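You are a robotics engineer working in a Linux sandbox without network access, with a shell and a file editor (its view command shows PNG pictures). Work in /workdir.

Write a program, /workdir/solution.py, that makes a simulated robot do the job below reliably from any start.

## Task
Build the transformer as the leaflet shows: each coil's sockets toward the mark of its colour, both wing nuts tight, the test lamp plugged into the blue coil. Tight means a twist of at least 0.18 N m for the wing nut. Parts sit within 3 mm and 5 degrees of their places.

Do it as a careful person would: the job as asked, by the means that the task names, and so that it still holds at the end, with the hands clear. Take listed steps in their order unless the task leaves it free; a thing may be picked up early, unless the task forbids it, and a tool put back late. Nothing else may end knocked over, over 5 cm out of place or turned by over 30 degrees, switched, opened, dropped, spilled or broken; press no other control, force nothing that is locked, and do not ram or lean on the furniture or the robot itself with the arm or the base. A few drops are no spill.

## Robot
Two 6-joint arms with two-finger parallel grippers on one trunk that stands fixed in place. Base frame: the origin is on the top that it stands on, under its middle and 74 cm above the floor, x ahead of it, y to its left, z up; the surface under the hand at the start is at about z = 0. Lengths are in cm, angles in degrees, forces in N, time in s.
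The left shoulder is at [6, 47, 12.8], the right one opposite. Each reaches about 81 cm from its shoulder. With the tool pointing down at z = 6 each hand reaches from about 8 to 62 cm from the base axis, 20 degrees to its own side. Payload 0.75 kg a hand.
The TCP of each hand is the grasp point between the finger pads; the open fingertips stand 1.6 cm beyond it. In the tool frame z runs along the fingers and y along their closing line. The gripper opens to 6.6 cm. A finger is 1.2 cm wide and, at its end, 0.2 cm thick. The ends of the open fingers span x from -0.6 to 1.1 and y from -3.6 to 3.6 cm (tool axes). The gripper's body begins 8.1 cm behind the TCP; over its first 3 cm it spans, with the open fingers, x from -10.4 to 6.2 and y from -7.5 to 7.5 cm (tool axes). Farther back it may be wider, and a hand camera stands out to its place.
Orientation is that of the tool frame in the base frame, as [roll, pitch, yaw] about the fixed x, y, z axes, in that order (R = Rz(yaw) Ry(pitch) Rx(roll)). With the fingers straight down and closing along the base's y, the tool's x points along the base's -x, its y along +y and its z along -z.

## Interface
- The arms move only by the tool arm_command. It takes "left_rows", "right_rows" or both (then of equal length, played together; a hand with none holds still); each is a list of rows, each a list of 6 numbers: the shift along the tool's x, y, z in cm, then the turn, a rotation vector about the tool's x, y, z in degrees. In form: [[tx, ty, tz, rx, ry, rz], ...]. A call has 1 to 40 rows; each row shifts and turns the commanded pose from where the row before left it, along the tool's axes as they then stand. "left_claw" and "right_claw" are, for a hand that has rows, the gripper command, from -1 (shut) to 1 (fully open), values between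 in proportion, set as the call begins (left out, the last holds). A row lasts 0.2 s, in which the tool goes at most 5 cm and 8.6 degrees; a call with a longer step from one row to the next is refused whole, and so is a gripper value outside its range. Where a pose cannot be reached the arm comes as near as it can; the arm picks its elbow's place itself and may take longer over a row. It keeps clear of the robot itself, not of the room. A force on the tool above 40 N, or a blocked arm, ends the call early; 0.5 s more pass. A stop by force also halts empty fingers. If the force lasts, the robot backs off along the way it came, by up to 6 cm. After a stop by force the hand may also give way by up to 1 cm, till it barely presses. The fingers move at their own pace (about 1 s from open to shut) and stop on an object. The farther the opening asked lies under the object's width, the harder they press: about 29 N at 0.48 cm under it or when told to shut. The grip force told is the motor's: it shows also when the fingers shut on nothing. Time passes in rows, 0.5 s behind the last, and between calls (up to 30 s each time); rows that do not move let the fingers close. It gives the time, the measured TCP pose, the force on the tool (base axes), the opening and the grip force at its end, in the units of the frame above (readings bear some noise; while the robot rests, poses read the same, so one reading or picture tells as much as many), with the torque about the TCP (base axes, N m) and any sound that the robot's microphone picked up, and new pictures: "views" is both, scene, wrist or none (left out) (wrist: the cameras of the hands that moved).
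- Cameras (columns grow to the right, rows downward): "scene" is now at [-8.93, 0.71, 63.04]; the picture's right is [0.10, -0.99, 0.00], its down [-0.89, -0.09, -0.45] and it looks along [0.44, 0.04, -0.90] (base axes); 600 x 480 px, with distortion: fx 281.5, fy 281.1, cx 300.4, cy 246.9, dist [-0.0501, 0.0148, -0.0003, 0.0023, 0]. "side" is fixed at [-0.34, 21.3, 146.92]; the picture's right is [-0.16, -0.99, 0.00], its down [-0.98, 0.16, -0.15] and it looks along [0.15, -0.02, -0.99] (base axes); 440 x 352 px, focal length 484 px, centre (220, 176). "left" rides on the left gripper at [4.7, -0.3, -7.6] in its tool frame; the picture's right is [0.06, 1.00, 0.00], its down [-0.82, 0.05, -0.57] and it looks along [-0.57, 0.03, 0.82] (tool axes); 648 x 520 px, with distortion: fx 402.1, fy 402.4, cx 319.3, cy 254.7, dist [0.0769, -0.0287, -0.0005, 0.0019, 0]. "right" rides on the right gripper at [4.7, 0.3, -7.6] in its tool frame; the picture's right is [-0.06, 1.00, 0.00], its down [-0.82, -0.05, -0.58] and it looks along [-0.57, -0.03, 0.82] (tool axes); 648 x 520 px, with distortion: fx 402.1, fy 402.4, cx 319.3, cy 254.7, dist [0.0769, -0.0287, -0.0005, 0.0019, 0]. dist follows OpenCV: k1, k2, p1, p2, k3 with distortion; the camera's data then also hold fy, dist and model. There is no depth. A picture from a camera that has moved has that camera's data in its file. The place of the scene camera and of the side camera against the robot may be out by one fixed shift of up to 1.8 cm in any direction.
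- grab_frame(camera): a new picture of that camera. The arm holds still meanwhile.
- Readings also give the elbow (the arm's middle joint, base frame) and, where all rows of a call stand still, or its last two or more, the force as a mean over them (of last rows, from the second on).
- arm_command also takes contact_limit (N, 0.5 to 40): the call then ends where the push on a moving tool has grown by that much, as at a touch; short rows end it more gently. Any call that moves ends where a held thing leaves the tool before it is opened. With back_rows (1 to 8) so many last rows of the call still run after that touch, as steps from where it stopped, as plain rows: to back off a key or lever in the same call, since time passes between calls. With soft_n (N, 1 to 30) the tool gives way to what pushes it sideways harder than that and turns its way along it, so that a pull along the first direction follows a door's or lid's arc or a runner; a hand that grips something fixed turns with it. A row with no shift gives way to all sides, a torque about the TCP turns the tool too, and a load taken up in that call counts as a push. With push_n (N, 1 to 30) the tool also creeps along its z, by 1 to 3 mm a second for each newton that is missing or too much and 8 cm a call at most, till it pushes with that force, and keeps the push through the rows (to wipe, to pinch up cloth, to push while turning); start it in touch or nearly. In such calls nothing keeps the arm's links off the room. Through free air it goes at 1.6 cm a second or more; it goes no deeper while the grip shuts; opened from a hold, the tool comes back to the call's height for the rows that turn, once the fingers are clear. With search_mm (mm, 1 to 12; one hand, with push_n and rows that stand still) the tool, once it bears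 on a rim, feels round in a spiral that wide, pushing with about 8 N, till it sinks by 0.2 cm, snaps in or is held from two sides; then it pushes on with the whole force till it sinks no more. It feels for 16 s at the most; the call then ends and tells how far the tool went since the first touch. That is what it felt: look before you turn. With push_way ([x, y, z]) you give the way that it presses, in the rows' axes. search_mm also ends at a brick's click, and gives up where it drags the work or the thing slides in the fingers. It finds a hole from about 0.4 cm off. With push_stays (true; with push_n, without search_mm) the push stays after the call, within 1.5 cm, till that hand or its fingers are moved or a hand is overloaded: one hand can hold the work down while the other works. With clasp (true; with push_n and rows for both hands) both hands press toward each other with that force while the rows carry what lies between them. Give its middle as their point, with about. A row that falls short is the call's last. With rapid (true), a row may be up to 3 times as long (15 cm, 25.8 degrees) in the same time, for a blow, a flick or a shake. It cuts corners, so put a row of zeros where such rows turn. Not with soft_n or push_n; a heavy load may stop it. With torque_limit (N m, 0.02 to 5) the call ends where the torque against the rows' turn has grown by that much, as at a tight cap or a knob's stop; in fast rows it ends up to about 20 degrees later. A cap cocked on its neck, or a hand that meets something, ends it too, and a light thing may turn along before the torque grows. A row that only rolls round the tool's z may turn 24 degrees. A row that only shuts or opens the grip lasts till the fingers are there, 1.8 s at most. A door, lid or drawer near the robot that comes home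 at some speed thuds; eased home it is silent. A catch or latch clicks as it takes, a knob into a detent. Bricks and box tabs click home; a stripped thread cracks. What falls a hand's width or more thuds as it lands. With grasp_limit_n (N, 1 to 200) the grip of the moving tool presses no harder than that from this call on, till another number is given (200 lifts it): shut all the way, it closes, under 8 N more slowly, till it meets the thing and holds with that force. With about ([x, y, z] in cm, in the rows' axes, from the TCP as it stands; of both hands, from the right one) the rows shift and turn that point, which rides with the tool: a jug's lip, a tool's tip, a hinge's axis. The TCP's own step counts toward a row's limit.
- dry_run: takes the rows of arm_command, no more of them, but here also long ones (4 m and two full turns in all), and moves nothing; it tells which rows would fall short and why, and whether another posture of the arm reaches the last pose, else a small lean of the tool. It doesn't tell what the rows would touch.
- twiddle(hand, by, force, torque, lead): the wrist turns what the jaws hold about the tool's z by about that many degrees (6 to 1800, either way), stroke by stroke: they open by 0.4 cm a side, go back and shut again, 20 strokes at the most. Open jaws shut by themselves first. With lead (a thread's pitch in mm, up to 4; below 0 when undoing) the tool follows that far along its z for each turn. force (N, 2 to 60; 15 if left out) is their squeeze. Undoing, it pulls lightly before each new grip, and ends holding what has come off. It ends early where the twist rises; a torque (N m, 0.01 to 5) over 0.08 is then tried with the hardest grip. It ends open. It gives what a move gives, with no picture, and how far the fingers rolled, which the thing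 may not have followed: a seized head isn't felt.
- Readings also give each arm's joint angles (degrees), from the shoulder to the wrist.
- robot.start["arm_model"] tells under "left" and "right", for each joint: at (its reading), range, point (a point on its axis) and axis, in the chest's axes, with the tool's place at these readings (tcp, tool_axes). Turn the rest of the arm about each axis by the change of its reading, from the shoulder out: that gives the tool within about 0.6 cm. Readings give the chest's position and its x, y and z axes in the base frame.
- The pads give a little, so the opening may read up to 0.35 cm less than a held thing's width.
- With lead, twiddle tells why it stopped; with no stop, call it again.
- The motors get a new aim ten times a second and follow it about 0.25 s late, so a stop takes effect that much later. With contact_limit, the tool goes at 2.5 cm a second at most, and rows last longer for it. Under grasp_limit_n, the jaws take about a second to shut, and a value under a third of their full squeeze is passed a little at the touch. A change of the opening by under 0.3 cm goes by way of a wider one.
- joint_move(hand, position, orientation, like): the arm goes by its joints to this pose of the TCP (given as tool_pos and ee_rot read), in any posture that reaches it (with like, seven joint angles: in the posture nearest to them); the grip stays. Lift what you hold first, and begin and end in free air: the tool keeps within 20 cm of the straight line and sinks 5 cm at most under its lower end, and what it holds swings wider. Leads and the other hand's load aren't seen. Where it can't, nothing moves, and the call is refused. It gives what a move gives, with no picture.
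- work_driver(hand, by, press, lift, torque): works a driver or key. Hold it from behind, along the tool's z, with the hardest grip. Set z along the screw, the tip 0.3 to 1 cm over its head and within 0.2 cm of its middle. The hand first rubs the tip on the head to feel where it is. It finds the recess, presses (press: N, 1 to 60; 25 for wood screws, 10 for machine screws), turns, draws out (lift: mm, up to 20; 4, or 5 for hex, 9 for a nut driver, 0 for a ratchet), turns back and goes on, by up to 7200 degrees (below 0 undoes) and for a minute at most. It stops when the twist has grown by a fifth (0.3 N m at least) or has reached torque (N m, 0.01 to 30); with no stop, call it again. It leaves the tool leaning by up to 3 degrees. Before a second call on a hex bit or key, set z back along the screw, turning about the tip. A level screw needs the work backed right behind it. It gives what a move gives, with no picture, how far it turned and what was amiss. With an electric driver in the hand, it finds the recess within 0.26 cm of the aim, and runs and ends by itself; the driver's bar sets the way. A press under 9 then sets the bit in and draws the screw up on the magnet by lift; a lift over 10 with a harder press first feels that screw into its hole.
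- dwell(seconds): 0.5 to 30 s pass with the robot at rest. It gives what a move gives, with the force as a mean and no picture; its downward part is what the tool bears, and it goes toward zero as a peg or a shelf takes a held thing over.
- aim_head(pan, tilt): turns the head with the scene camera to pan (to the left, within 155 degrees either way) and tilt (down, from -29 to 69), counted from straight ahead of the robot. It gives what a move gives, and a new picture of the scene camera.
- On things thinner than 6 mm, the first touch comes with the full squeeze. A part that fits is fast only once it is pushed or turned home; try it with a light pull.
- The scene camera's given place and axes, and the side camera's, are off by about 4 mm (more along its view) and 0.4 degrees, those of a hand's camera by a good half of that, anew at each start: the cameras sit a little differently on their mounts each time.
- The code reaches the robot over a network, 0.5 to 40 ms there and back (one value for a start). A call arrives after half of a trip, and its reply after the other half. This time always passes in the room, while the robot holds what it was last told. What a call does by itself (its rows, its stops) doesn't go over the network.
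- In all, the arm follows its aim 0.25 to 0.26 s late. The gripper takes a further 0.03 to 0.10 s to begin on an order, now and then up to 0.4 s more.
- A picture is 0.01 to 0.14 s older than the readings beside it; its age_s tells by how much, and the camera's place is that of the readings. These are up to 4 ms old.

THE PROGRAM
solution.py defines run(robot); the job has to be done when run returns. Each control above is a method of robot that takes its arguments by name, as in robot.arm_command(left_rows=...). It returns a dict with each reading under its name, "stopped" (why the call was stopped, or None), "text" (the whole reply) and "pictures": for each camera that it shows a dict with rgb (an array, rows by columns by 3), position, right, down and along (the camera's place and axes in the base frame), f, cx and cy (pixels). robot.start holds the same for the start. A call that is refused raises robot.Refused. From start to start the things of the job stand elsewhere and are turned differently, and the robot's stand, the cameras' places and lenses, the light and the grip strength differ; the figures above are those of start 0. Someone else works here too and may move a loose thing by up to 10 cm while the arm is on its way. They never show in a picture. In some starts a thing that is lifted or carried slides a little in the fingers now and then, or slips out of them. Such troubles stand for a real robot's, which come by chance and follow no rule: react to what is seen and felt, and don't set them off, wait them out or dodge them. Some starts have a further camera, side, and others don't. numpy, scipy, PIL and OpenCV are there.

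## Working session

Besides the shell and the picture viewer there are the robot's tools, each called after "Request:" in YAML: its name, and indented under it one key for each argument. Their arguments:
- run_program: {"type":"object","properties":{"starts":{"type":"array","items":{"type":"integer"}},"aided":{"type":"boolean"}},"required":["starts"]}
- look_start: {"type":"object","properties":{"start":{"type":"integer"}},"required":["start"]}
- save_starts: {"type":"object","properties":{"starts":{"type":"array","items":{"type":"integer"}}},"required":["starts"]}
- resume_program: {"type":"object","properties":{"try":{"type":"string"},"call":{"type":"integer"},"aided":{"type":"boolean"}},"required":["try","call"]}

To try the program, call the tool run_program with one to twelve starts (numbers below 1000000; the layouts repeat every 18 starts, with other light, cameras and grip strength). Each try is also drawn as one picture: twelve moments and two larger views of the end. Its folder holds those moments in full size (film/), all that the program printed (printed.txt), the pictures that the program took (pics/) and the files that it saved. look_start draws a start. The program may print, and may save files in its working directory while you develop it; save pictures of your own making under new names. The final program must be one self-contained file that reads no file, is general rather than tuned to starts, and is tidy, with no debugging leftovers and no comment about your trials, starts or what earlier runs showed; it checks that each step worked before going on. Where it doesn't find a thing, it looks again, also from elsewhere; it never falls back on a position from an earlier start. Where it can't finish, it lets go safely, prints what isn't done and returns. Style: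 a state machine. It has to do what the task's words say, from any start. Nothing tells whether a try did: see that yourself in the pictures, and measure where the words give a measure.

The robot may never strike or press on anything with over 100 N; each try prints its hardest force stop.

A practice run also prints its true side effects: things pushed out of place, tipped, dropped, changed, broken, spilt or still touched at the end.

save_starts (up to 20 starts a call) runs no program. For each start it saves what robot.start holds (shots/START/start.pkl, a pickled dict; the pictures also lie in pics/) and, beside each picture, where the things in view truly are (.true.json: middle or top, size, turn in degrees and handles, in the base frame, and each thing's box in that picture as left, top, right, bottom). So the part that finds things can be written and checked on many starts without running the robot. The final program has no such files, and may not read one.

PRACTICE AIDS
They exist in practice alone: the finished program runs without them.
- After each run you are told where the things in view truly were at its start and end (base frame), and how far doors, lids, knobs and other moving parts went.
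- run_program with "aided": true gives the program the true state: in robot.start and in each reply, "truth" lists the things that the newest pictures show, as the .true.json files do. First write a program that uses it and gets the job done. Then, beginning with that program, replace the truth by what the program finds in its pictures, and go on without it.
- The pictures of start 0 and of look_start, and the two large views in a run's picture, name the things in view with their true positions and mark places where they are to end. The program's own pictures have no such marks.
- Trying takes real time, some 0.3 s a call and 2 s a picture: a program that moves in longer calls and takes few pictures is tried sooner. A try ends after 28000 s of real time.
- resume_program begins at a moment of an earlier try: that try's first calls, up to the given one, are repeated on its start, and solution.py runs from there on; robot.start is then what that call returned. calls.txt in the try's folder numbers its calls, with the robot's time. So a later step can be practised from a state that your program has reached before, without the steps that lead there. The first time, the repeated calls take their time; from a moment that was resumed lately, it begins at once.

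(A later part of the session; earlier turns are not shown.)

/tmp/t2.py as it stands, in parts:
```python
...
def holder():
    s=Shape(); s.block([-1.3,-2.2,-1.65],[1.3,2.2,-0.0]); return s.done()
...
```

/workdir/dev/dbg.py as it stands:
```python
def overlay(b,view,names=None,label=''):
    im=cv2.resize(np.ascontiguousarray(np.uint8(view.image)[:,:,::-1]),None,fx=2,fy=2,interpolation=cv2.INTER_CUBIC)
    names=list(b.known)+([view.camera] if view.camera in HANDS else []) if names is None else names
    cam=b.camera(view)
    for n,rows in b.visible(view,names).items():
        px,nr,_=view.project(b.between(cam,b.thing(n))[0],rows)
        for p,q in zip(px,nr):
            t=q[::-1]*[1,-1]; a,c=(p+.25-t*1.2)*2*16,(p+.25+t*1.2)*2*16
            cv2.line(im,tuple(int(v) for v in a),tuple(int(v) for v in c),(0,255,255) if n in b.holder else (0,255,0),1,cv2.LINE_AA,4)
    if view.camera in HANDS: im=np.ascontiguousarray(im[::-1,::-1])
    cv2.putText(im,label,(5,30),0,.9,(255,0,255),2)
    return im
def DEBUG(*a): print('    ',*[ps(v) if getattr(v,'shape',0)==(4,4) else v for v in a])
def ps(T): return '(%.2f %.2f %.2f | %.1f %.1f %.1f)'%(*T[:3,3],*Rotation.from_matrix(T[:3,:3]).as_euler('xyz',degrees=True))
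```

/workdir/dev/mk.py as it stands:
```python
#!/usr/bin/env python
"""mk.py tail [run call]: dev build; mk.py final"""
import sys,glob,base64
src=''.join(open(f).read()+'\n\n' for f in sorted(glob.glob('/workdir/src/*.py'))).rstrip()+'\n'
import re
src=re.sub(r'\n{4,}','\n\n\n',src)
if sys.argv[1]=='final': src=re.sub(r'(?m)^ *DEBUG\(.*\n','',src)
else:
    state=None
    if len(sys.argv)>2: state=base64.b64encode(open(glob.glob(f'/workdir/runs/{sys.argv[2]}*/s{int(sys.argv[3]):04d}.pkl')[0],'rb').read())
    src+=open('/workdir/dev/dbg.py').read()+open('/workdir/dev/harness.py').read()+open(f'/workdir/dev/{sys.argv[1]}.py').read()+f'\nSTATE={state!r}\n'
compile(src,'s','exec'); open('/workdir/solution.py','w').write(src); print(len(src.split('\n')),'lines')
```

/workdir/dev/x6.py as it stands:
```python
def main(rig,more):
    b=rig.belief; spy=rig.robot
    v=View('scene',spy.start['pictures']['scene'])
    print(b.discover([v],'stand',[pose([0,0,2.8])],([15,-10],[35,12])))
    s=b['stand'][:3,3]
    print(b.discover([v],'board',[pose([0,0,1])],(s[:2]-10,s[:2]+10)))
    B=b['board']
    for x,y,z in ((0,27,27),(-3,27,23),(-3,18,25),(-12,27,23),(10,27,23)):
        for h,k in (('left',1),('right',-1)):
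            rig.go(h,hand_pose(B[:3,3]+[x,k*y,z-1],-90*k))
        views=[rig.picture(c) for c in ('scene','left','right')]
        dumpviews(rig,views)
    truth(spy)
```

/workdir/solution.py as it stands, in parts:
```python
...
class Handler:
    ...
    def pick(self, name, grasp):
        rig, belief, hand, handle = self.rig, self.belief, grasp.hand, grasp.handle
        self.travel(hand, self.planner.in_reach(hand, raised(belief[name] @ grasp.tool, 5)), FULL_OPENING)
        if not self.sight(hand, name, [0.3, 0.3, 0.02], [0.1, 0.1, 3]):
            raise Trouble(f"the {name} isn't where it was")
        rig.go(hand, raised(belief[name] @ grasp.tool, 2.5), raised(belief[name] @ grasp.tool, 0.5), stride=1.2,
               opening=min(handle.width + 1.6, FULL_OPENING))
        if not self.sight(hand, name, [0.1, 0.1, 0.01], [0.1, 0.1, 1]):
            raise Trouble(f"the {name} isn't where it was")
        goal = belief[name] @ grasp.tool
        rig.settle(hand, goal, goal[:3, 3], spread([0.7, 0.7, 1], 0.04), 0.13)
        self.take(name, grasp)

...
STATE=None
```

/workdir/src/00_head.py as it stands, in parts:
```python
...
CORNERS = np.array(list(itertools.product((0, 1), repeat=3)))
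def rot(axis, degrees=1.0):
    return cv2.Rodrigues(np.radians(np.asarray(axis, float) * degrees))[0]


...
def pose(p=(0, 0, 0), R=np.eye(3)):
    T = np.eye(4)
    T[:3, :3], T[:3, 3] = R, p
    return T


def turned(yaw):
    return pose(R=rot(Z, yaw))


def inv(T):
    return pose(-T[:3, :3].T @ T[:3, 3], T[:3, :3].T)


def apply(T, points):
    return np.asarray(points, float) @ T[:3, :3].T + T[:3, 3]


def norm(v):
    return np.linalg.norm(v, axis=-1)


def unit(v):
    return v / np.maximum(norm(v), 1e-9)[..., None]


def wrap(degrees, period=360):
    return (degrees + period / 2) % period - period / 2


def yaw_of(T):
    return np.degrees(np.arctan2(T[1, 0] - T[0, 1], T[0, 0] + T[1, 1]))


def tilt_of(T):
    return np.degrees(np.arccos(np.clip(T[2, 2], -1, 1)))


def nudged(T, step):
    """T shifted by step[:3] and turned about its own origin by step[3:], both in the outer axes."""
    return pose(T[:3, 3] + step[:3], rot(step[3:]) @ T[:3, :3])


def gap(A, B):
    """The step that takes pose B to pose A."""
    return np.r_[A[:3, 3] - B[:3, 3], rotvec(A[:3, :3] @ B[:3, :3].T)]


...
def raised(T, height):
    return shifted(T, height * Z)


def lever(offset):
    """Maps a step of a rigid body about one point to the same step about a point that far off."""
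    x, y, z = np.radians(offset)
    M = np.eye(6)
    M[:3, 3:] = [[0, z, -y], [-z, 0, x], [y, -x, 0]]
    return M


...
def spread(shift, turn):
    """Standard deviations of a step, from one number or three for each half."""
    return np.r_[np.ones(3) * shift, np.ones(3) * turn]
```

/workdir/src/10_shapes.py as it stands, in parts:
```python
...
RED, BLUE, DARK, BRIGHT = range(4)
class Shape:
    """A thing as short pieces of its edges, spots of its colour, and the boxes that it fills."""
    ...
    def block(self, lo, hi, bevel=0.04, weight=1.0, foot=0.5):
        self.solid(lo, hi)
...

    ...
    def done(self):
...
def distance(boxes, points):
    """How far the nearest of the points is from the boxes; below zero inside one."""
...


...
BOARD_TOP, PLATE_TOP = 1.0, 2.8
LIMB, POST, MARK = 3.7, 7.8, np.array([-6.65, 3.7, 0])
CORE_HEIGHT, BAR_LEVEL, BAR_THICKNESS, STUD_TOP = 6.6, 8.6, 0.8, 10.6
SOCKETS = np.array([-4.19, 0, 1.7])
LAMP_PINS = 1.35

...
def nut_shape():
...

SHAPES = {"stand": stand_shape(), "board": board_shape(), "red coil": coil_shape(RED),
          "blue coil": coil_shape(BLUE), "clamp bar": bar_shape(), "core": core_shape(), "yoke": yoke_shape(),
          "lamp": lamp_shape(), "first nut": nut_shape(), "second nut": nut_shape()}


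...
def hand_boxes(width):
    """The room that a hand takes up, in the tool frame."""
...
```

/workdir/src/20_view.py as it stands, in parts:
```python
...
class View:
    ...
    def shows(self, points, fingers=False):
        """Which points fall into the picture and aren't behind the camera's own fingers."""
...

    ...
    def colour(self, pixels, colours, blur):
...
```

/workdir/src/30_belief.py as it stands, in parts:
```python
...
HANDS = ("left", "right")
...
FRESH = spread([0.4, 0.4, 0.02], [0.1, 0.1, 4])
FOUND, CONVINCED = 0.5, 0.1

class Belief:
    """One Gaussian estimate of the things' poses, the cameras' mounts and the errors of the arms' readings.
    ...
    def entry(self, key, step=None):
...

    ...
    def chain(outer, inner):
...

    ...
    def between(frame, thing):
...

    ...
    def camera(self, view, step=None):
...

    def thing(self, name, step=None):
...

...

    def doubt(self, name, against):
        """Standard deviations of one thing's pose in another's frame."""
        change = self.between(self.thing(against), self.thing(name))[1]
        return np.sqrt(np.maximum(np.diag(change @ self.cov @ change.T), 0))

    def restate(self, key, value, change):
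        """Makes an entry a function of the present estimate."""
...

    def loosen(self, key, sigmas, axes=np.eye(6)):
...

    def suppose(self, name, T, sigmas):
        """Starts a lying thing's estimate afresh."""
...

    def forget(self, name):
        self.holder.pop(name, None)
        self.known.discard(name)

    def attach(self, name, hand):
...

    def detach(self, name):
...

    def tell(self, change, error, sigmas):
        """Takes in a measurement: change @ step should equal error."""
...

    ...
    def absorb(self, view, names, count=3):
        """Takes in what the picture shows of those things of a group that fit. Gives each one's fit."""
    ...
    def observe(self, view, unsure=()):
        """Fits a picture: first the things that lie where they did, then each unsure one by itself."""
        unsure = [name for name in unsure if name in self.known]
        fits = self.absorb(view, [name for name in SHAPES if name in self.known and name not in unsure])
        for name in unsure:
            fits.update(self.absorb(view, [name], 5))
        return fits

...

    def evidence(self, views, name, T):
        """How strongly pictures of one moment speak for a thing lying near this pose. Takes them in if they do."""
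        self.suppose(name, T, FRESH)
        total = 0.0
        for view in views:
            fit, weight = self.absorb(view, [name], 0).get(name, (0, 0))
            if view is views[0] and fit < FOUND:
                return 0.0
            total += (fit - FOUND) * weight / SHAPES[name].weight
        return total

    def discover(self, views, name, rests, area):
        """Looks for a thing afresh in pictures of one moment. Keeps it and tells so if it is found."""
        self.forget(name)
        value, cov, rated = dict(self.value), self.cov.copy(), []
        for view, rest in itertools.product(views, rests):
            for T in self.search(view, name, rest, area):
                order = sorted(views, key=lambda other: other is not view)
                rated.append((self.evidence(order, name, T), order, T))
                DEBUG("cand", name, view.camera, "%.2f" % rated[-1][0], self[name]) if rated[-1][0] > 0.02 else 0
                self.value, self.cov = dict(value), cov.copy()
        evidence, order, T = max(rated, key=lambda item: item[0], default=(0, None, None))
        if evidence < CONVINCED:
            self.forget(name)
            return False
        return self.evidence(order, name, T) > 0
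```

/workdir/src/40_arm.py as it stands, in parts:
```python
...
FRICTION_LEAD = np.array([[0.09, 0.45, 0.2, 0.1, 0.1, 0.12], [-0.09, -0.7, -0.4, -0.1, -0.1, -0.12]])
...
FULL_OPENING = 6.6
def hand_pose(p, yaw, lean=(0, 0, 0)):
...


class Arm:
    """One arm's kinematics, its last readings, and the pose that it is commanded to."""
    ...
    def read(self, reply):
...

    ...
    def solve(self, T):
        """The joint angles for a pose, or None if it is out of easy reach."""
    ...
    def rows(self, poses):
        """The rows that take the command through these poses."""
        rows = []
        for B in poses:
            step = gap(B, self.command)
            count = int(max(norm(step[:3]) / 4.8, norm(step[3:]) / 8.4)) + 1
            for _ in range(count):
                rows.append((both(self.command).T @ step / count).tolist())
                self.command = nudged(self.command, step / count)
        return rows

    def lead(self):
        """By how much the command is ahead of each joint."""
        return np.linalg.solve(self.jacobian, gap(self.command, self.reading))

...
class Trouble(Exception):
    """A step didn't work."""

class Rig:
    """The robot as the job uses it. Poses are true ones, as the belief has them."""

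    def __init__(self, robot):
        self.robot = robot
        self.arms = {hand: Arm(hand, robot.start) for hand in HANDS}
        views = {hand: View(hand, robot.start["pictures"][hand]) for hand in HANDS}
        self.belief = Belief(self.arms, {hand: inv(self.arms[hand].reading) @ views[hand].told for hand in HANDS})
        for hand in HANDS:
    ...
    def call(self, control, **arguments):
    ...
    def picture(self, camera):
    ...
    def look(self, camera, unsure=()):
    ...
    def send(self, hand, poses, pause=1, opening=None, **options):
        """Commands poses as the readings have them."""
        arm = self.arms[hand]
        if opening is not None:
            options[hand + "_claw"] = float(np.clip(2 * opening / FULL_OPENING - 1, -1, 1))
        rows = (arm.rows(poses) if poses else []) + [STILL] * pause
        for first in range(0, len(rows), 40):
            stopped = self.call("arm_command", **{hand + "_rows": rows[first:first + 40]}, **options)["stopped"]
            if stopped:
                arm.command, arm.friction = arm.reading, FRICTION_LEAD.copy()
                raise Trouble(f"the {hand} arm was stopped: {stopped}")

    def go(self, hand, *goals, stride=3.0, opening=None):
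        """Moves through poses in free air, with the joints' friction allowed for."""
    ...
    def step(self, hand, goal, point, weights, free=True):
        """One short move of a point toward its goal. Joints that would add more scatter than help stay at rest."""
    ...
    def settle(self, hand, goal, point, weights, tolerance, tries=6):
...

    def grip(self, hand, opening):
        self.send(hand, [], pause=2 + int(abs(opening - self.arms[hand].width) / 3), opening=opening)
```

View /tmp/m.jpg

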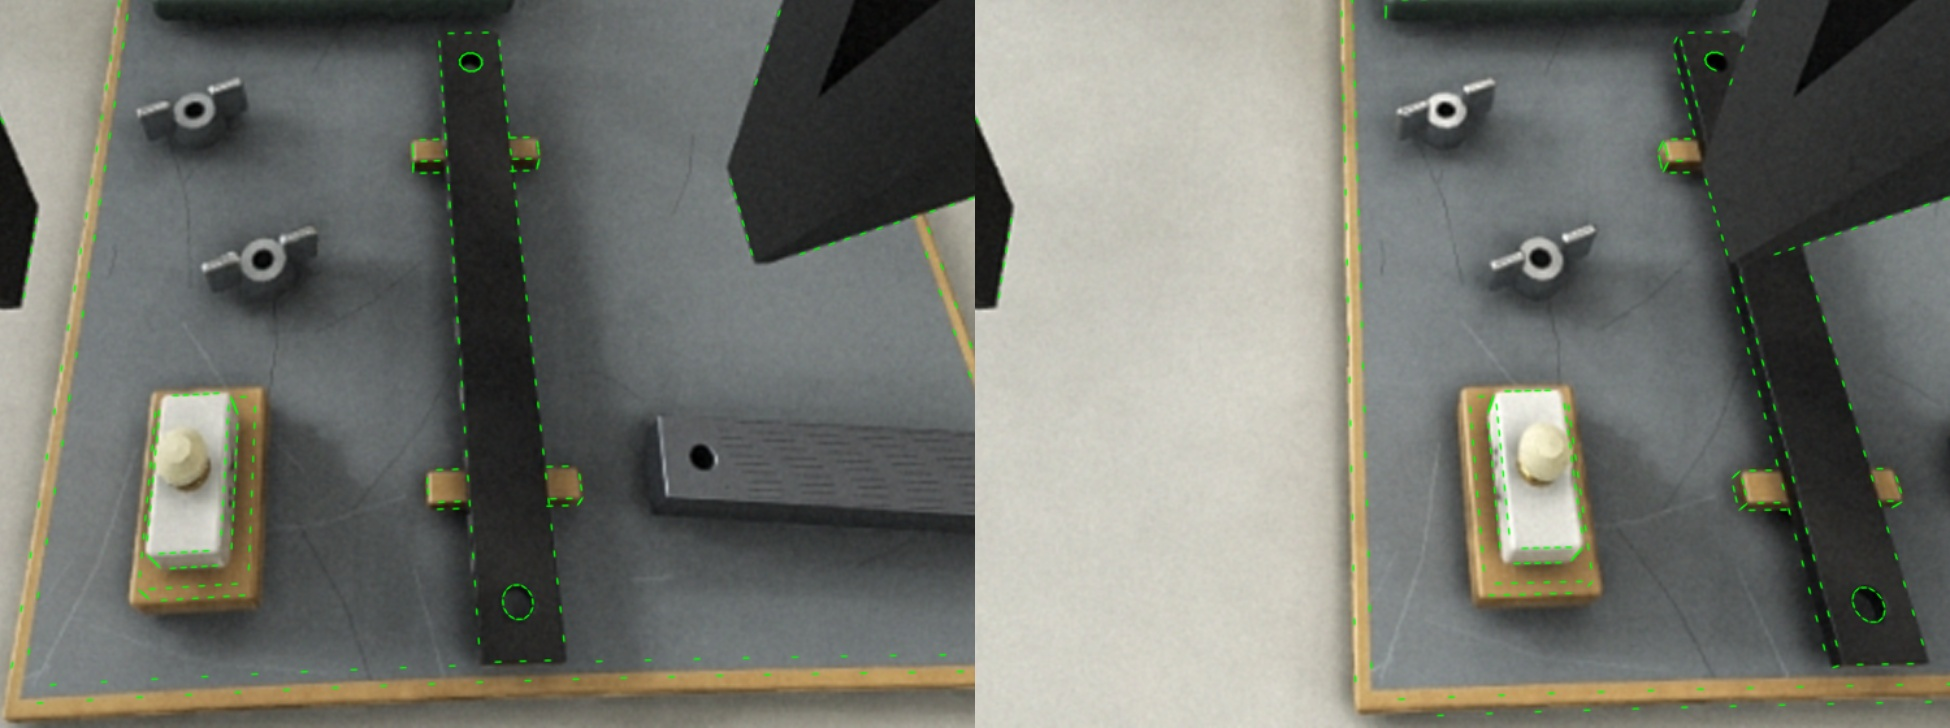

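```bash
cd /workdir && python - <<'E'
def sub(f,a,b,c=1):
    s=open(f).read(); assert a in s,(f,a); open(f,'w').write(s.replace(a,b,c))
# shapes
sub('src/10_shapes.py','''SHAPES = {"stand"''','''def fixture_shape(*boxes):
    s = Shape()
    for lo, hi in boxes:
        s.block(lo, hi)
    return s.done()


SHAPES = {"stand"''')
sub('src/10_shapes.py','''"second nut": nut_shape()}
''','''"second nut": nut_shape(),
          "bar rests": fixture_shape(*(([-2, y - 0.4, -0.8], [2, y + 0.4, 0]) for y in (5, -5))),
          "lamp holder": fixture_shape(([-1.5, -2.5, -1.65], [1.5, 2.5, -0.05]))}
FIXTURES = {"clamp bar": "bar rests", "lamp": "lamp holder"}
SCENERY = {"board", *FIXTURES.values()}
NUTS = ("first nut", "second nut")
PARTS = [name for name in SHAPES if name not in SCENERY and name != "stand"]
''')
sub('src/10_shapes.py','LAMP_PINS = 1.35','LAMP_PINS, PITCH = 1.35, 0.1')
# belief
f='src/30_belief.py'
sub(f,'''        fits = self.absorb(view, [name for name in SHAPES if name in self.known and name not in unsure])
''','''        fits = self.absorb(view, [name for name in SHAPES if name in self.known - SCENERY - set(unsure)])
''')
sub(f,'''    def forget(self, name):''','''    def mount(self, name, base, place, sigmas):
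        """Starts a thing's estimate afresh at a place on another."""
        self.suppose(name, place, self.still[:6])
        self.restate(name, *self.chain(self.thing(base), (place, 0 * self.cov[:6])))
        self.loosen(name, sigmas)

    def forget(self, name):''')
sub(f,'''    def doubt(self, name, against):''','''    def relative(self, name, base):
        return inv(self[base]) @ self[name]

    def doubt(self, name, against):''')
sub(f,'''            if view is views[0] and fit < FOUND:
                return 0.0
''','''            if view is views[0] and (fit < FOUND or not self.colour_agrees(view, name)):
                return 0.0
''')
sub(f,'''    def evidence(self''','''    def colour_agrees(self, view, name):
        spots = SHAPES[name].spots[SHAPES[name].spots[:, 3] <= BLUE]
        points = apply(inv(self.camera(view)[0]) @ self[name], spots[:, :3])
        shown = view.shows(points)
        return not shown.any() or view.colour(view.pixel(points[shown]), spots[shown, 3], 2) > 0.3

    def evidence(self''')
sub(f,'''        for view, rest in itertools.product(views, rests):
            for T''','''        for rest, view in itertools.product(rests, views):
            if any(evidence > CERTAIN for evidence, _, _ in rated):
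                break
            for T''')
sub(f,"FOUND, CONVINCED = 0.5, 0.1","FOUND, CONVINCED, CERTAIN = 0.5, 0.15, 0.45")
# arm
f='src/40_arm.py'
sub(f,'''            stopped = self.call("arm_command", **{hand + "_rows": rows[first:first + 40]}, **options)["stopped"]
            if stopped:
                arm.command, arm.friction = arm.reading, FRICTION_LEAD.copy()
                raise Trouble(f"the {hand} arm was stopped: {stopped}")
''','''            reply = self.call("arm_command", **{hand + "_rows": rows[first:first + 40]}, **options)
            if reply["stopped"] or "out of reach" in reply["text"]:
                arm.command = arm.reading
                raise Stopped(f"the {hand} arm was stopped: {reply['stopped'] or 'out of reach'}")
''')
sub(f,'''class Rig:''','''class Stopped(Trouble):
    """A move ended early."""


class Rig:''')
sub(f,'''    def grip(self, hand, opening):''','''    def roll(self, hand, degrees, stride, **options):
        """Turns the tool about its own axis, clockwise as seen from the wrist."""
        shares = np.linspace(0, 1, int(abs(degrees) / stride) + 2)[1:]
        self.send(hand, [self.arms[hand].command @ turned(share * degrees) for share in shares], **options)

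    def grip(self, hand, opening):''')
sub(f,'''            count = int(max(norm(step[:3]) / 4.8, norm(step[3:]) / 8.4)) + 1
''','''            rolling = norm(step[:3]) + norm(np.cross(step[3:], B[:3, 2])) < 1e-6
            count = int(max(norm(step[:3]) / 4.8, norm(step[3:]) / (23.5 if rolling else 8.4))) + 1
''')
sub(f,'''    def lead(self):''','''    def roll_left(self):
        """How far the tool can still turn clockwise."""
        return self.limits[1, 5] + np.sign(self.jacobian[3:, 5] @ self.reading[:3, 2]) * -self.joints[5] - 6

    def twist(self):
        """The torque against a clockwise turn of the tool."""
        return -self.moment @ self.reading[:3, 2]

    def lead(self):''')
E
cat > src/50_plan.py <<'E'
# ------------------------------------------------------------------------------------------ planning

Handle = collections.namedtuple("Handle", "centre axis width bite")
Seat = collections.namedtuple("Seat", "base place entry")
Grasp = collections.namedtuple("Grasp", "hand handle tool seat")
FINGERTIPS, WRIST, REACH = 1.62, 20.0, 59.0
TRUNK = np.array([[[-6.0, -6, 0], [6, 6, 60]]])

COIL_HANDLES = [Handle([0, 0, 3.2], X, 5.2, 1.0)]
NUT_HANDLES = [Handle([0, 0, 1.15], Y, 3.36, 0.8)]
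HANDLES = {"core": [Handle([0, k * LIMB, 5.1], Y, 2.0, 1.0) for k in (1, -1)],
           "red coil": COIL_HANDLES, "blue coil": COIL_HANDLES,
           "yoke": [Handle([0, 0, 1], X, 2.0, 0.65)],
           "clamp bar": [Handle([0, 0, 0.4], X, 2.0, 0.3)],
           "first nut": NUT_HANDLES, "second nut": NUT_HANDLES,
           "lamp": [Handle([0, 0, 0.87], Y, 3.6, 0.55)]}


def screwed(name, seat):
    return name in NUTS and seat.base == "stand"


def variants(name, seat):
    """A seat in all the turns in which the thing may sit in it."""
    yaws = range(0, 180, 45) if screwed(name, seat) else (0, 180) if SHAPES[name].symmetric else (0,)
    return [seat._replace(place=seat.place @ turned(yaw)) for yaw in yaws]


class Planner:
    """Chooses grasps and paths that are in reach and clear of the things."""

    def __init__(self, rig):
        self.arms, self.belief = rig.arms, rig.belief

    def goal(self, seat):
        return self.belief[seat.base] @ seat.place

    def clearance(self, boxes, T, skip=()):
        """How far boxes at a pose are from the lying things and the robot's trunk."""
        corners = apply(T, boxes[:, CORNERS, range(3)].reshape(-1, 3))
        lo, hi, least = corners.min(0) - 4, corners.max(0) + 4, distance(TRUNK, corners)
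        for name in self.belief.known - {"board", *skip, *self.belief.holder}:
            shape, B = SHAPES[name], self.belief[name]
            points = apply(B, shape.frame)
            if (points.min(0) < hi).all() and (points.max(0) > lo).all():
                least = min(least, distance(boxes, apply(inv(T), points)),
                            distance(shape.boxes, apply(inv(B), corners)))
        return least

    def room(self, boxes, T, skip=()):
        """The same with the board and the table."""
        lowest = apply(T, boxes[:, CORNERS, range(3)])[..., 2].min()
        return min(self.clearance(boxes, T, skip), lowest - self.ground(T[:3, 3]))

    def ground(self, point):
        """The level of the board, or beside it of the table."""
        board = self.belief["board"]
        on_board = (np.abs(apply(inv(board), point))[:2] < SHAPES["board"].hi[:2] + 1).all()
        return board[2, 3] - (0 if on_board else BOARD_TOP)

    def stretch(self, hand, T):
        """The distance of the wrist from the shoulder."""
        return norm(T[:3, 3] - WRIST * T[:3, 2] - self.arms[hand].points[1])

    def in_reach(self, hand, T):
        """A pose leaned toward the shoulder as far as the arm needs."""
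        axis = unit(np.cross(T[:3, 3] - self.arms[hand].points[1], Z))
        for _ in range(30):
            if self.stretch(hand, T) < REACH - 1:
                break
            T = nudged(T, np.r_[0, 0, 0, 2 * axis])
        return T

    def strain(self, hand, T, lift):
        """The cost of holding the tool at a pose and lifting it from there."""
        lean, stretch = np.degrees(np.arccos(np.clip(-T[2, 2], -1, 1))), self.stretch(hand, raised(T, lift))
        return lean / 60 + max(stretch - 54, 0) ** 2 / 20 if lean < 56 and stretch < REACH else np.inf

    def crowding(self, name, grasp, T, gap):
        """The cost of what is near the hand at a pose, with its fingers that much wider than the thing."""
        room = self.room(hand_boxes(grasp.handle.width + gap), T, [name])
        return 6 * max(0.25 - room, 0) if room > -0.1 and self.arms[grasp.hand].solve(T) is not None else np.inf

    def best_grasp(self, name, here, seats):
        """The cost and the grasp that best takes a thing from a pose to one of the seats."""
        goals, found = [self.goal(seat) for seat in seats], []
        leans = [0] if screwed(name, seats[0]) else range(-180, 180, 10)
        for handle, way, lean, hand in itertools.product(HANDLES[name], (1, -1), leans, HANDS):
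            closing = way * handle.axis
            along = rot(handle.axis, lean) @ (X if handle.axis[2] else -Z)
            for share in (1, 0.7, 0.3) if (here[:3, :3] @ along)[2] < -0.5 else ():
                tool = pose(handle.centre + along * (share * handle.bite - FINGERTIPS),
                            np.array([np.cross(closing, along), closing, along]).T)
                cost = self.strain(hand, here @ tool, 2) + 1.5 * (1 - share)
                for seat, goal in zip(seats, goals) if cost < np.inf else ():
                    end = goal @ tool
                    facing = end[:2, 0] @ unit(self.arms[hand].points[0, :2] - goal[:2, 3])
                    found.append((cost + self.strain(hand, end, seat.entry + 1) - 0.3 * facing,
                                  Grasp(hand, handle, tool, seat)))
        best = np.inf, None
        for cost, grasp in sorted(found, key=lambda item: item[0]):
            if cost < best[0]:
                cost += self.crowding(name, grasp, here @ grasp.tool, 1.0)
            if cost < best[0]:
                cost += self.crowding(name, grasp, self.goal(grasp.seat) @ grasp.tool, 0.3)
            if cost < best[0]:
                best = cost, grasp
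        return best

    def spots(self, name, toward):
        """Free places for standing a thing on the board: those on its way toward a point come first."""
        shape, board, here = SHAPES[name], self.belief["board"], self.belief[name][:3, 3]
        places = [pose([x, y, 0], rot(Z, yaw)) for x in np.arange(-10, 11, 2.5) for y in np.arange(-25, 26, 2.5)
                  for yaw in range(0, 180 if shape.symmetric else 360, 45)]
        for place in sorted(places, key=lambda T: norm(apply(board, T[:3, 3]) - [here, toward]).sum()):
            inside = (np.abs(apply(place, shape.frame))[:, :2] < SHAPES["board"].hi[:2] - 1).all()
            if inside and self.clearance(shape.boxes, board @ place, [name]) > 2.5:
                yield Seat("board", place, 0.5)

    def next_grasp(self, name, seat):
        """The grasp that takes a thing to its seat, or else to a place from where another grasp does."""
        here, seats = self.belief[name], variants(name, seat)
        cost, grasp = self.best_grasp(name, here, seats)
        ways = [(cost, grasp)] if grasp else []
        for spot in self.spots(name, self.goal(seat)[:3, 3]) if cost > 3 else ():
            onward = self.best_grasp(name, self.goal(spot), seats)[0]
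            if onward < 3:
                cost, grasp = self.best_grasp(name, here, variants(name, spot))
                ways += [(cost + onward + 2, grasp)] if grasp else []
            if len(ways) > 12:
                break
        if not ways:
            raise Trouble(f"no grasp takes the {name} to its place")
        return min(ways, key=lambda item: item[0])[1]

    def nearest_spot(self, name, grasp):
        """A place for standing a held thing."""
        tool, ways = inv(self.belief.value[name]), []
        for spot in self.spots(name, self.belief[name][:3, 3]):
            for seat in variants(name, spot):
                T = self.goal(seat) @ tool
                cost = self.strain(grasp.hand, T, 2) + abs(gap(T, self.belief[grasp.hand])[5]) / 180
                if cost < np.inf and self.crowding(name, grasp, T, 1.0) < 1:
                    ways.append((cost, seat))
            if len(ways) > 12:
                break
        if not ways:
            raise Trouble(f"there is no place to stand the {name}")
        return min(ways, key=lambda item: item[0])[1]

    def route(self, hand, goal, width):
        """Poses that rise, pass over the things and come down on a goal."""
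        arm, start, belief = self.arms[hand], self.belief[hand], self.belief
        bodies = [(hand_boxes(width), np.eye(4))]
        bodies += [(SHAPES[name].boxes, belief.value[name]) for name, by in belief.holder.items() if by == hand]
        line, rises = [start] + arm.line(start, goal, 1.5), []
        for T in line:
            rise = 0.0
            while rise < 18 and min(self.room(boxes, self.in_reach(hand, raised(T, rise)) @ B)
                                    for boxes, B in bodies) < 1.3:
                rise += 0.75
            rises.append(rise)
        if max(rises) == 0:
            return [goal]
        rises = np.array([max(rises[max(i - 1, 0):i + 2]) for i in range(len(line))])
        ridge = [0]
        while ridge[-1] < len(line) - 1:
            slopes = (rises[ridge[-1] + 1:] - rises[ridge[-1]]) / np.arange(1, len(line) - ridge[-1])
            ridge.append(len(line) - 1 - slopes[::-1].argmax())
        return [self.in_reach(hand, raised(line[i], rises[i])) for i in ridge] + [goal]
E
cat > src/60_hand.py <<'E'
# ------------------------------------------------------------------------------------------ handling

SEATED, ON_STUD = 0.2, 1.0
FIRST_TWIST, TIGHT = 0.14, 0.42
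REGRIP_OPENING = 4.8


class Handler:
    """Picks things up, sets them in, screws them on and lets go of them."""

    def __init__(self, rig):
        self.rig, self.arms, self.belief, self.planner = rig, rig.arms, rig.belief, Planner(rig)

    def travel(self, hand, goal, opening=None):
        width = max(self.arms[hand].width, opening or 0)
        self.rig.go(hand, *self.planner.route(hand, goal, width), opening=opening)

    def rise(self, hand, height):
        tool = self.belief[hand]
        self.rig.go(hand, raised(tool, min(height, 2.5)), self.planner.in_reach(hand, raised(tool, height)), stride=1.2)

    def sight(self, hand, name, shift, turn):
        """Looks at a thing that may have shifted and turned by so much. Tells whether it was seen."""
        self.belief.loosen(name, spread(shift, turn))
        return self.rig.look(hand, [name]).get(name, (0, 0))[0] >= FOUND

    def approach(self, name, grasp):
        """Brings the open fingers round a thing."""
        rig, belief, hand = self.rig, self.belief, grasp.hand
        self.travel(hand, self.planner.in_reach(hand, raised(belief[name] @ grasp.tool, 5)), FULL_OPENING)
        if not self.sight(hand, name, [0.3, 0.3, 0.02], [0.1, 0.1, 3]):
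            raise Lost(name, "isn't where it was")
        rig.go(hand, raised(belief[name] @ grasp.tool, 2.5), raised(belief[name] @ grasp.tool, 0.5), stride=1.2,
               opening=min(grasp.handle.width + 1.6, FULL_OPENING))
        if not self.sight(hand, name, [0.1, 0.1, 0.01], [0.1, 0.1, 1]):
            raise Lost(name, "isn't where it was")

    def take(self, name, grasp, tolerance=0.13):
        """Shuts the fingers on a thing, which lines it up with them."""
        belief, hand, handle = self.belief, grasp.hand, grasp.handle
        goal = belief[name] @ grasp.tool
        self.rig.settle(hand, goal, goal[:3, 3], spread([0.7, 0.7, 1], 0.04), tolerance)
        self.rig.grip(hand, 0)
        if not self.gripped(grasp):
            raise Lost(name, "wasn't caught by the fingers")
        belief.attach(name, hand)
        belief.loosen(name, spread([0.08, 0.4, 0.05], [4, 1, 6]))
        held, change = belief.entry(name)
        axis, offset = held[:3, :3] @ handle.axis, held[:3, :3] @ handle.centre
        swing = np.degrees(np.cross(axis, np.sign(axis[1]) * Y))
        belief.tell((lever(offset) @ change)[[1, 3, 5]], [-held[1, 3] - offset[1], swing[0], swing[2]],
                    [0.04, 0.7, 0.7])

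    def gripped(self, grasp):
        return -0.4 < self.arms[grasp.hand].width - grasp.handle.width < 0.15

    def check_hold(self, name, grasp, shift=0.03, turn=0.4):
        """Looks how a thing sits in the fingers, between which it may have slid. Gives the picture's fits."""
        belief, view = self.belief, self.rig.picture(grasp.hand)
        pivot = lever(belief.value[name][:3, 3] - Z)
        belief.loosen(name, spread(shift, turn))
        fits = belief.observe(view, [name])
        for slide, swing in ((0.3, 5), (0.6, 15)):
            if fits.get(name, (0, 0))[0] < FOUND and self.gripped(grasp):
                belief.loosen(name, spread([slide, 0.03, slide], [0.5, swing, 0.5]), pivot)
                fits.update(belief.absorb(view, [name], 8))
        if fits.get(name, (0, 0))[0] < FOUND:
            raise Trouble(f"the {name} has slipped")
        return fits

    def set_in(self, name, grasp, seat):
        """Brings a held thing over a seat and lowers it, feeling whether it goes in."""
        rig, belief, hand = self.rig, self.belief, grasp.hand
        swing = 0.015 * SHAPES[name].radius
        weights = spread([1, 1, 0.35], [max(swing, 0.04), 0.04, swing])
        care, depth = 5 if seat.base == "board" else 1, ON_STUD if screwed(name, seat) else SEATED

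        def target(height):
            place = raised(self.planner.goal(seat), height)
            return place @ inv(belief.value[name]), place[:3, 3], weights

        def level():
            return (inv(self.planner.goal(seat)) @ belief[name])[2, 3]

        def lower(to, stride, pushes):
            stalls = 0
            while level() > to and stalls < pushes:
                before = level()
                rig.step(hand, *target(max(before - stride, to - 0.2) - 0.4 * stalls), free=False)
                stalls = stalls + 1 if before - level() < 0.08 else 0
                DEBUG("level", inv(self.planner.goal(seat)) @ belief[name])
            return stalls == 0

        self.travel(hand, self.planner.in_reach(hand, target(seat.entry + 2)[0]))
        fits = self.check_hold(name, grasp, 0.08, 1.5)
        if seat.base != "board" and not any(fit >= FOUND and weight > 25 for other, (fit, weight) in fits.items()
                                            if other in ("stand", "core", seat.base, "yoke") and other != name):
            raise Trouble("the stand isn't where it was")
        rig.go(hand, target(seat.entry + 0.6)[0], stride=0.7)
        for _ in range(5):
            rig.settle(hand, *target(seat.entry + 0.3), 0.1 * care, 4)
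            self.check_hold(name, grasp)
            rig.settle(hand, *target(seat.entry + 0.25), 0.05 * care)
            DEBUG("hover", inv(self.planner.goal(seat)) @ belief[name], belief.doubt(name, seat.base))
            if lower(seat.entry - 0.35, 0.35, 4 if name == "lamp" else 2):
                lower(0.03, 0.6, 1 if screwed(name, seat) else 4 if name == "lamp" else 2)
            self.check_hold(name, grasp, 0.05, 1)
            DEBUG("end", inv(self.planner.goal(seat)) @ belief[name])
            if level() < depth:
                return
        raise Trouble(f"the {name} doesn't go in")

    def let_go(self, name, grasp):
        """Opens the fingers and draws them off. Tells whether the thing is seen to have stayed."""
        if name in self.belief.holder:
            self.belief.detach(name)
        self.rig.grip(grasp.hand, min(grasp.handle.width + 0.7, FULL_OPENING))
        self.rise(grasp.hand, 5.5)
        self.rig.grip(grasp.hand, FULL_OPENING)
        return self.sight(grasp.hand, name, 0.08, 1.5)

    def stroke(self, name, grasp):
        """Gives a held nut up to half a turn. Tells whether it has come tight."""
        arm, belief, hand = self.arms[grasp.hand], self.belief, grasp.hand
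        start, level = arm.joints[5], belief.relative(name, "stand")[2, 3]
        try:
            self.rig.roll(hand, min(180, arm.roll_left()), 12, torque_limit=FIRST_TWIST)
        except Stopped:
            for _ in range(14):
                if arm.twist() > TIGHT or arm.roll_left() < 4 or not self.gripped(grasp):
                    break
                self.rig.roll(hand, 4, 4, pause=2)
        level -= PITCH * abs(arm.joints[5] - start) / 360
        place = pose([*grasp.seat.place[:2, 3], level], rot(Z, yaw_of(belief.relative(name, "stand"))))
        belief.mount(name, "stand", place, spread(0.03, [0.3, 0.3, 3]))
        return arm.twist() > TIGHT

    def regrip(self, name, grasp):
        """Takes a nut on its stud anew, half a turn back."""
        belief, hand = self.belief, grasp.hand
        self.rig.grip(hand, REGRIP_OPENING)
        self.rig.roll(hand, -180, 23)
        belief.value[name] = belief.value[name] @ turned(180)
        if not self.sight(hand, name, 0.02, [0.1, 0.1, 2]):
            raise Lost(name, "isn't on its stud as it was")
        DEBUG("nut", belief.relative(name, "stand"), belief.relative(hand, name))
        self.take(name, grasp, 0.2)
E
python - <<'E'
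def sub(f,a,b,c=1):
    s=open(f).read(); assert a in s,(f,a); open(f,'w').write(s.replace(a,b,c))
sub('/workdir/src/40_arm.py','''class Rig:''','''class Lost(Trouble):
    """A thing isn't where it was thought to be."""

    def __init__(self, name, what):
        super().__init__(f"the {name} {what}")
        self.name = name


class Rig:''')
E
cat > src/70_job.py <<'E'
# ----------------------------------------------------------------------------------------------- job

ORDER = ("core", "red coil", "blue coil", "yoke", "clamp bar", *NUTS, "lamp")
WORK_AREA = np.array([[10, -35], [55, 35]])
LOOKOUTS = [(-1.5, 27, 23), (-11, 25, 22), (9, 25, 22), (-2, 16, 24), (-11, 14, 22), (7, 14, 22), (-2, 36, 24)]
WAITING = (-1.5, 35, 23)
MOST_TROUBLES = 8


class Job:
    """The state machine. Each state is a method that gives the next state."""

    def __init__(self, robot):
        self.rig = Rig(robot)
        self.handler = Handler(self.rig)
        self.robot, self.belief, self.planner = robot, self.rig.belief, self.handler.planner
        self.name, self.grasp, self.red_side = ORDER[0], None, None
        self.built, self.studs, self.troubles, self.inspected = {}, {}, collections.Counter(), False

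    def run(self, state):
        while state:
            try:
                DEBUG("=====", state.__name__, self.name) if not hasattr(self, "hook") else self.hook(state)
                state = state()
            except (Trouble, self.robot.Refused) as trouble:
                print(f"Trouble at the {self.name}: {trouble}.")
                if isinstance(trouble, Lost):
                    self.belief.forget(trouble.name)
                self.troubles[self.name] += 1
                state = self.recover if self.troubles[self.name] <= MOST_TROUBLES else self.give_up

    # Helpers

    def seat(self, name):
        """Where a part belongs."""
        if name == "core":
            return Seat("stand", pose(), 2.0)
        if name.endswith("coil"):
            upon = turned(180 * round(yaw_of(self.belief.relative("core", "stand")) / 180))
            return Seat("core", upon @ pose([0, LIMB * self.red_side * (1 if name == "red coil" else -1), 2]), 4.6)
        if name == "yoke":
            return Seat("core", pose(CORE_HEIGHT * Z), 0.6)
        if name == "clamp bar":
            return Seat("stand", pose(BAR_LEVEL * Z), STUD_TOP - BAR_LEVEL)
        if name == "lamp":
            return Seat("blue coil", pose(SOCKETS), LAMP_PINS)
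        level = BAR_LEVEL + BAR_THICKNESS
        return Seat("stand", pose([0, POST * self.studs[name], level]), STUD_TOP - level)

    def offset(self, name):
        return inv(self.planner.goal(self.seat(name))) @ self.belief[name]

    def in_place(self, name):
        """Whether a part sits in its seat; for a nut, on its stud."""
        T, nut = self.offset(name), name in NUTS
        yaw = 0 if nut else wrap(yaw_of(T), 180 if SHAPES[name].symmetric else 360)
        return norm(T[:2, 3]) < 0.3 and abs(T[2, 3]) < (ON_STUD if nut else 0.3) and max(tilt_of(T), abs(yaw)) < 5

    def station(self, hand, place):
        """Takes a hand over its end of the board, looking along it."""
        board, side = self.belief["board"], self.rig.arms[hand].side
        yaw = wrap(yaw_of(board), 180)
        goal = hand_pose(board[:3, 3] + rot(Z, yaw) @ (np.array(place) * [1, side, 1]), yaw - 90 * side)
        if norm(gap(goal, self.belief[hand]) * spread(1, 0.1)) > 2:
            self.handler.travel(hand, self.planner.in_reach(hand, goal), FULL_OPENING)

    def rests(self, name):
        """The ways in which a part may lie, the likeliest first."""
        level = self.belief["board"][2, 3]
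        stored = [pose((level - SHAPES[FIXTURES[name]].lo[2]) * Z)] if name in FIXTURES else []
        return stored + [pose(level * Z)]

    def read_marks(self, views):
        """Which of the stand's marks is the red one."""
        lead = 0
        for view, side in itertools.product(views, (1, -1)):
            points = MARK * [1, side, 1] + np.outer(np.linspace(-2.2, 2.2, 9), Y)
            points = apply(inv(self.belief.camera(view)[0]) @ self.belief["stand"], points)
            for pixel in view.pixel(points[view.shows(points)]):
                lead += side * (view.colour(pixel[None], [RED], 2) - view.colour(pixel[None], [BLUE], 2))
        return np.sign(lead) if abs(lead) > 3 else None

    # States

    def locate(self):
        """Finds the stand and the board with the head's camera."""
        belief, views = self.belief, [self.rig.picture("scene")]
        if not belief.discover(views, "stand", [pose(PLATE_TOP * Z)], WORK_AREA):
            raise Trouble("the stand isn't to be seen")
        for name, place in self.built.items():
            belief.mount(name, "stand", place, spread(0.03, 0.2))
        around = belief["stand"][:2, 3] + [[-10], [10]]
        if "board" not in belief.known and not belief.discover(views, "board", [pose(BOARD_TOP * Z)], around):
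            raise Trouble("the board isn't to be seen")
        return self.survey

    def survey(self):
        """Looks over the board, from other places too while the next part isn't found."""
        belief = self.belief
        area = belief["board"][:2, 3] + np.outer([-1, 1], SHAPES["board"].hi[:2] + 2)
        for lookout in LOOKOUTS:
            for hand in HANDS:
                self.station(hand, lookout)
            views = [self.rig.picture(camera) for camera in (*HANDS, "scene")]
            support = collections.Counter()
            for view in views[::-1]:
                for name, (fit, weight) in belief.observe(view).items():
                    support[name] += (fit - FOUND + 0.1) * weight / SHAPES[name].weight
            DEBUG("support", {k: round(float(v), 2) for k, v in support.items()})
            if support["stand"] < 0:
                raise Lost("stand", "isn't where it was")
            for name in PARTS:
                if support[name] < -0.1 and name not in belief.holder:
                    belief.forget(name)
                    self.built.pop(name, None)
            self.red_side = self.red_side or self.read_marks(views)
            for name in PARTS:
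                if name not in belief.known and belief.discover(views, name, self.rests(name), area):
                    stored = belief.relative(name, "board")[2, 3] > 0.5
                    if stored and name in FIXTURES and FIXTURES[name] not in belief.known:
                        belief.mount(FIXTURES[name], name, pose(), spread(0.1, 0.1))
            DEBUG("dumpviews") if not hasattr(self, "hook") else self.hook(views)
            if self.red_side and (self.name in belief.known or self.name in self.built):
                return self.choose
        raise Trouble(f"the {self.name} isn't to be seen")

    def choose(self):
        """Takes the leaflet's first step that isn't done, and plans its grasp."""
        todo = [name for name in ORDER if name not in self.built]
        if not todo:
            self.inspected, was = True, self.inspected
            return self.finish if was else self.survey
        name = self.name = todo[0]
        self.inspected = False
        if name not in self.belief.known:
            return self.survey
        if name in NUTS and not self.studs:
            self.studs = dict(zip(NUTS, (1, -1)))
            if NUTS[1] in self.belief.known and np.subtract(*(self.belief.relative(n, "stand")[1, 3] for n in NUTS)) < 0:
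                self.studs = dict(zip(NUTS, (-1, 1)))
        if self.in_place(name) and name not in NUTS:
            return self.confirm
        self.grasp = self.planner.next_grasp(name, self.seat(name))
        DEBUG("grasp", self.grasp.hand, self.grasp.tool, self.grasp.seat.base, self.grasp.seat.place)
        return self.pick

    def pick(self):
        name, grasp = self.name, self.grasp
        self.station(HANDS[grasp.hand == "left"], WAITING)
        self.handler.approach(name, grasp)
        self.handler.take(name, grasp)
        if name in NUTS and self.in_place(name):
            return self.screw
        self.handler.rise(grasp.hand, 2.5)
        self.handler.check_hold(name, grasp, 0.1, 2)
        return self.place

    def place(self):
        self.handler.set_in(self.name, self.grasp, self.grasp.seat)
        return self.screw if screwed(self.name, self.grasp.seat) else self.release

    def screw(self):
        for _ in range(24):
            if self.handler.stroke(self.name, self.grasp):
                return self.release
            self.handler.regrip(self.name, self.grasp)
        raise Trouble("the nut doesn't come tight")

    def release(self):
        if not self.handler.let_go(self.name, self.grasp):
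            raise Lost(self.name, "hasn't stayed where it was put")
        DEBUG("released", self.offset(self.name))
        return self.confirm if self.grasp.seat.base != "board" and self.in_place(self.name) else self.choose

    def confirm(self):
        """Notes a part as built in, resting flat on its seat."""
        name, seat, T = self.name, self.seat(self.name), self.offset(self.name)
        flat, change = self.belief.between(self.belief.thing(seat.base), self.belief.thing(name))
        self.belief.loosen(name, spread([0, 0, 0.2], [2, 2, 0]))
        error = gap(seat.place @ turned(yaw_of(T)), flat)
        self.belief.tell(change[2:5], error[2:5], [0.02, 0.15, 0.15])
        self.built[name] = self.belief.relative(name, "stand")
        return self.choose

    def recover(self):
        """Gets both hands free and clear, standing a held thing on the board."""
        belief, grasp = self.belief, self.grasp
        if self.name in belief.holder and self.handler.gripped(grasp) and not self.in_place(self.name):
            self.handler.rise(grasp.hand, 1.5 + max(grasp.seat.entry - self.offset(self.name)[2, 3], 0))
            self.grasp = grasp._replace(seat=self.planner.nearest_spot(self.name, grasp))
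            return self.place
        if self.name in belief.holder:
            belief.forget(self.name)
        if grasp and self.rig.arms[grasp.hand].width < FULL_OPENING - 0.3:
            self.rig.grip(grasp.hand, min(grasp.handle.width + 1, FULL_OPENING))
            self.handler.rise(grasp.hand, 5)
        return self.survey if "stand" in belief.known and "board" in belief.known else self.locate

    def give_up(self):
        print("Not done:", ", ".join(name for name in ORDER if name not in self.built))

    def finish(self):
        print("The transformer is built.")


def run(robot):
    job = Job(robot)
    job.run(job.locate)
E
cat > dev/harness.py <<'E'

# ---- dev harness
import pickle, base64, time as _time, builtins, traceback
np.set_printoptions(suppress=True, linewidth=220, precision=2)
_F = open('dev.txt', 'w')
def print(*a, **k):
    builtins.print(*a, file=_F, flush=True)
    if a and isinstance(a[0], str) and a[0].startswith(('Trouble', 'Not done', 'The trans')): builtins.print(*a)
class Spy:
    def __init__(s, robot, n=0):
        s.r, s.start, s.Refused, s.n, s.log, s.truth, s.rig = robot, robot.start, robot.Refused, n, [], robot.start.get('truth'), None
    def __getattr__(s, k):
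        def f(**a):
            try: r = getattr(s.r, k)(**a)
            finally: s.n += 1
            if r.get('truth'): s.truth = r['truth']
            s.log.append((s.n, k, a, {q: v for q, v in r.items() if q != 'pictures'}, {h: x.command for h, x in s.rig.arms.items()} if s.rig else None))
            if k not in ('grab_frame', 'aim_head', 'dry_run'):
                h = a.get('hand') or ('left' if 'left_rows' in a else 'right')
                extra = [l for l in r['text'].split('\n') if not l.startswith(('left_', 'right_', 'chest', 'head', 'time_s', 'left joints', 'right joints')) and l.strip()]
                print('  #%d %.0fs %s %s p%s F%s M%s w%.2f g%.0f %s' % (s.n, r['time_s'], k[:7], h[0], r[h + '_tool_pos'], r[h + '_contact_force'], r[h + '_moment'], r[h + '_grip_width'], r[h + '_grip_force'], extra or r['stopped'] or ''))
            return r
        return f
TRUE = {'iron core': 'core', 'iron yoke': 'yoke', 'test lamp': 'lamp', 'core stand': 'stand', 'red coil': 0, 'blue coil': 0, 'clamp bar': 0, 'wing nut': 0}
def truth(spy, *names):
    names = ['wing nut' if 'nut' in n else n for n in names]
    for t in spy.truth or []:
        if t['name'] in TRUE and (not names or (TRUE[t['name']] or t['name']) in names): print('   TRUE', t['name'], t['centre'], t['yaw'], t['tilt'], t['foot_top_z'])
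def watch(rig):
    spy = rig.robot; spy.rig = rig
    old = Belief.observe
    def observe(b, view, unsure=()):
        f = old(b, view, unsure)
        print('  #%d look %s' % (spy.n, view.camera), ' '.join('%s %.2f/%d' % (n, *v) for n, v in f.items()), *['| %s %s' % (n, ps(b.value[n])) for n in b.holder])
        if unsure and f.get(unsure[0], (0, 0))[0] < FOUND: truth(spy, *unsure)
        cv2.imwrite('o%04d%s.jpg' % (spy.n, view.camera[0]), overlay(b, view, label=str(spy.n)), [1, 80])
        return f
    Belief.observe = observe
def dump(rig, tag, **more):
    b = rig.belief
    pickle.dump(dict(n=rig.robot.n, arms={h: a.__dict__ for h, a in rig.arms.items()}, belief={k: v for k, v in b.__dict__.items() if k != 'arms'}, more=more), open('s%04d.pkl' % rig.robot.n, 'wb'))
    print('== STATE', rig.robot.n, tag)
def dumpviews(rig, views):
    pickle.dump([dict(v.__dict__, image=np.uint8(v.image), cache={}) for v in views], open('v%04d.pkl' % rig.robot.n, 'wb'))
def restore(robot):
    d = pickle.loads(base64.b64decode(STATE))
    rig = Rig.__new__(Rig); rig.robot = Spy(robot, d['n']); rig.arms = {}
    for h in HANDS:
        rig.arms[h] = Arm.__new__(Arm); rig.arms[h].__dict__.update(d['arms'][h])
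    rig.belief = Belief.__new__(Belief); rig.belief.__dict__.update(d['belief']); rig.belief.arms = rig.arms
    return rig, d['more']
def run(robot):
    rig, more = restore(robot) if STATE else (Rig(Spy(robot)), None)
    watch(rig)
    try: main(rig, more)
    except Exception: print(traceback.format_exc()); raise
    finally:
        pickle.dump(rig.robot.log, open('log.pkl', 'wb')); print('cpu', _time.process_time())
E
cat > dev/job.py <<'E'
def main(rig, more):
    global Rig
    R = Rig; Rig = lambda r: rig; job = Job(rig.robot); Rig = R
    def hook(state):
        if isinstance(state, list): return dumpviews(rig, state)
        d = {k: v for k, v in job.__dict__.items() if k not in ('rig', 'handler', 'robot', 'belief', 'planner', 'hook', 'grasp')}
        g = job.grasp and (job.grasp.hand, tuple(job.grasp.handle), job.grasp.tool, tuple(job.grasp.seat))
        if state.__name__ in ('confirm', 'recover', 'place'): truth(rig.robot, job.name, 'stand')
        dump(rig, '%s %s' % (state.__name__, job.name), job=d, grasp=g, state=state.__name__)
    job.hook = hook
    state = job.locate
    if more:
        job.__dict__.update(more['job']); g = more['grasp']; state = getattr(job, more['state'])
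        job.grasp = g and Grasp(g[0], Handle(*g[1]), g[2], Seat(*g[3]))
    job.run(state)
E
cat > dev/p.sh <<'E'
#!/bin/bash
d=$(ls -d /workdir/runs/${1:-*}* | tail -1); echo $d
cut -c1-${W:-200} $d/dev.txt | sed 's/arm_com //; s/ M\[[^]]*, \([^],]*\)\]/ Mz\1/; s/ w[0-9.]* g[0-9]* $//'
E
python dev/mk.py job
```

```text
1638 lines
```

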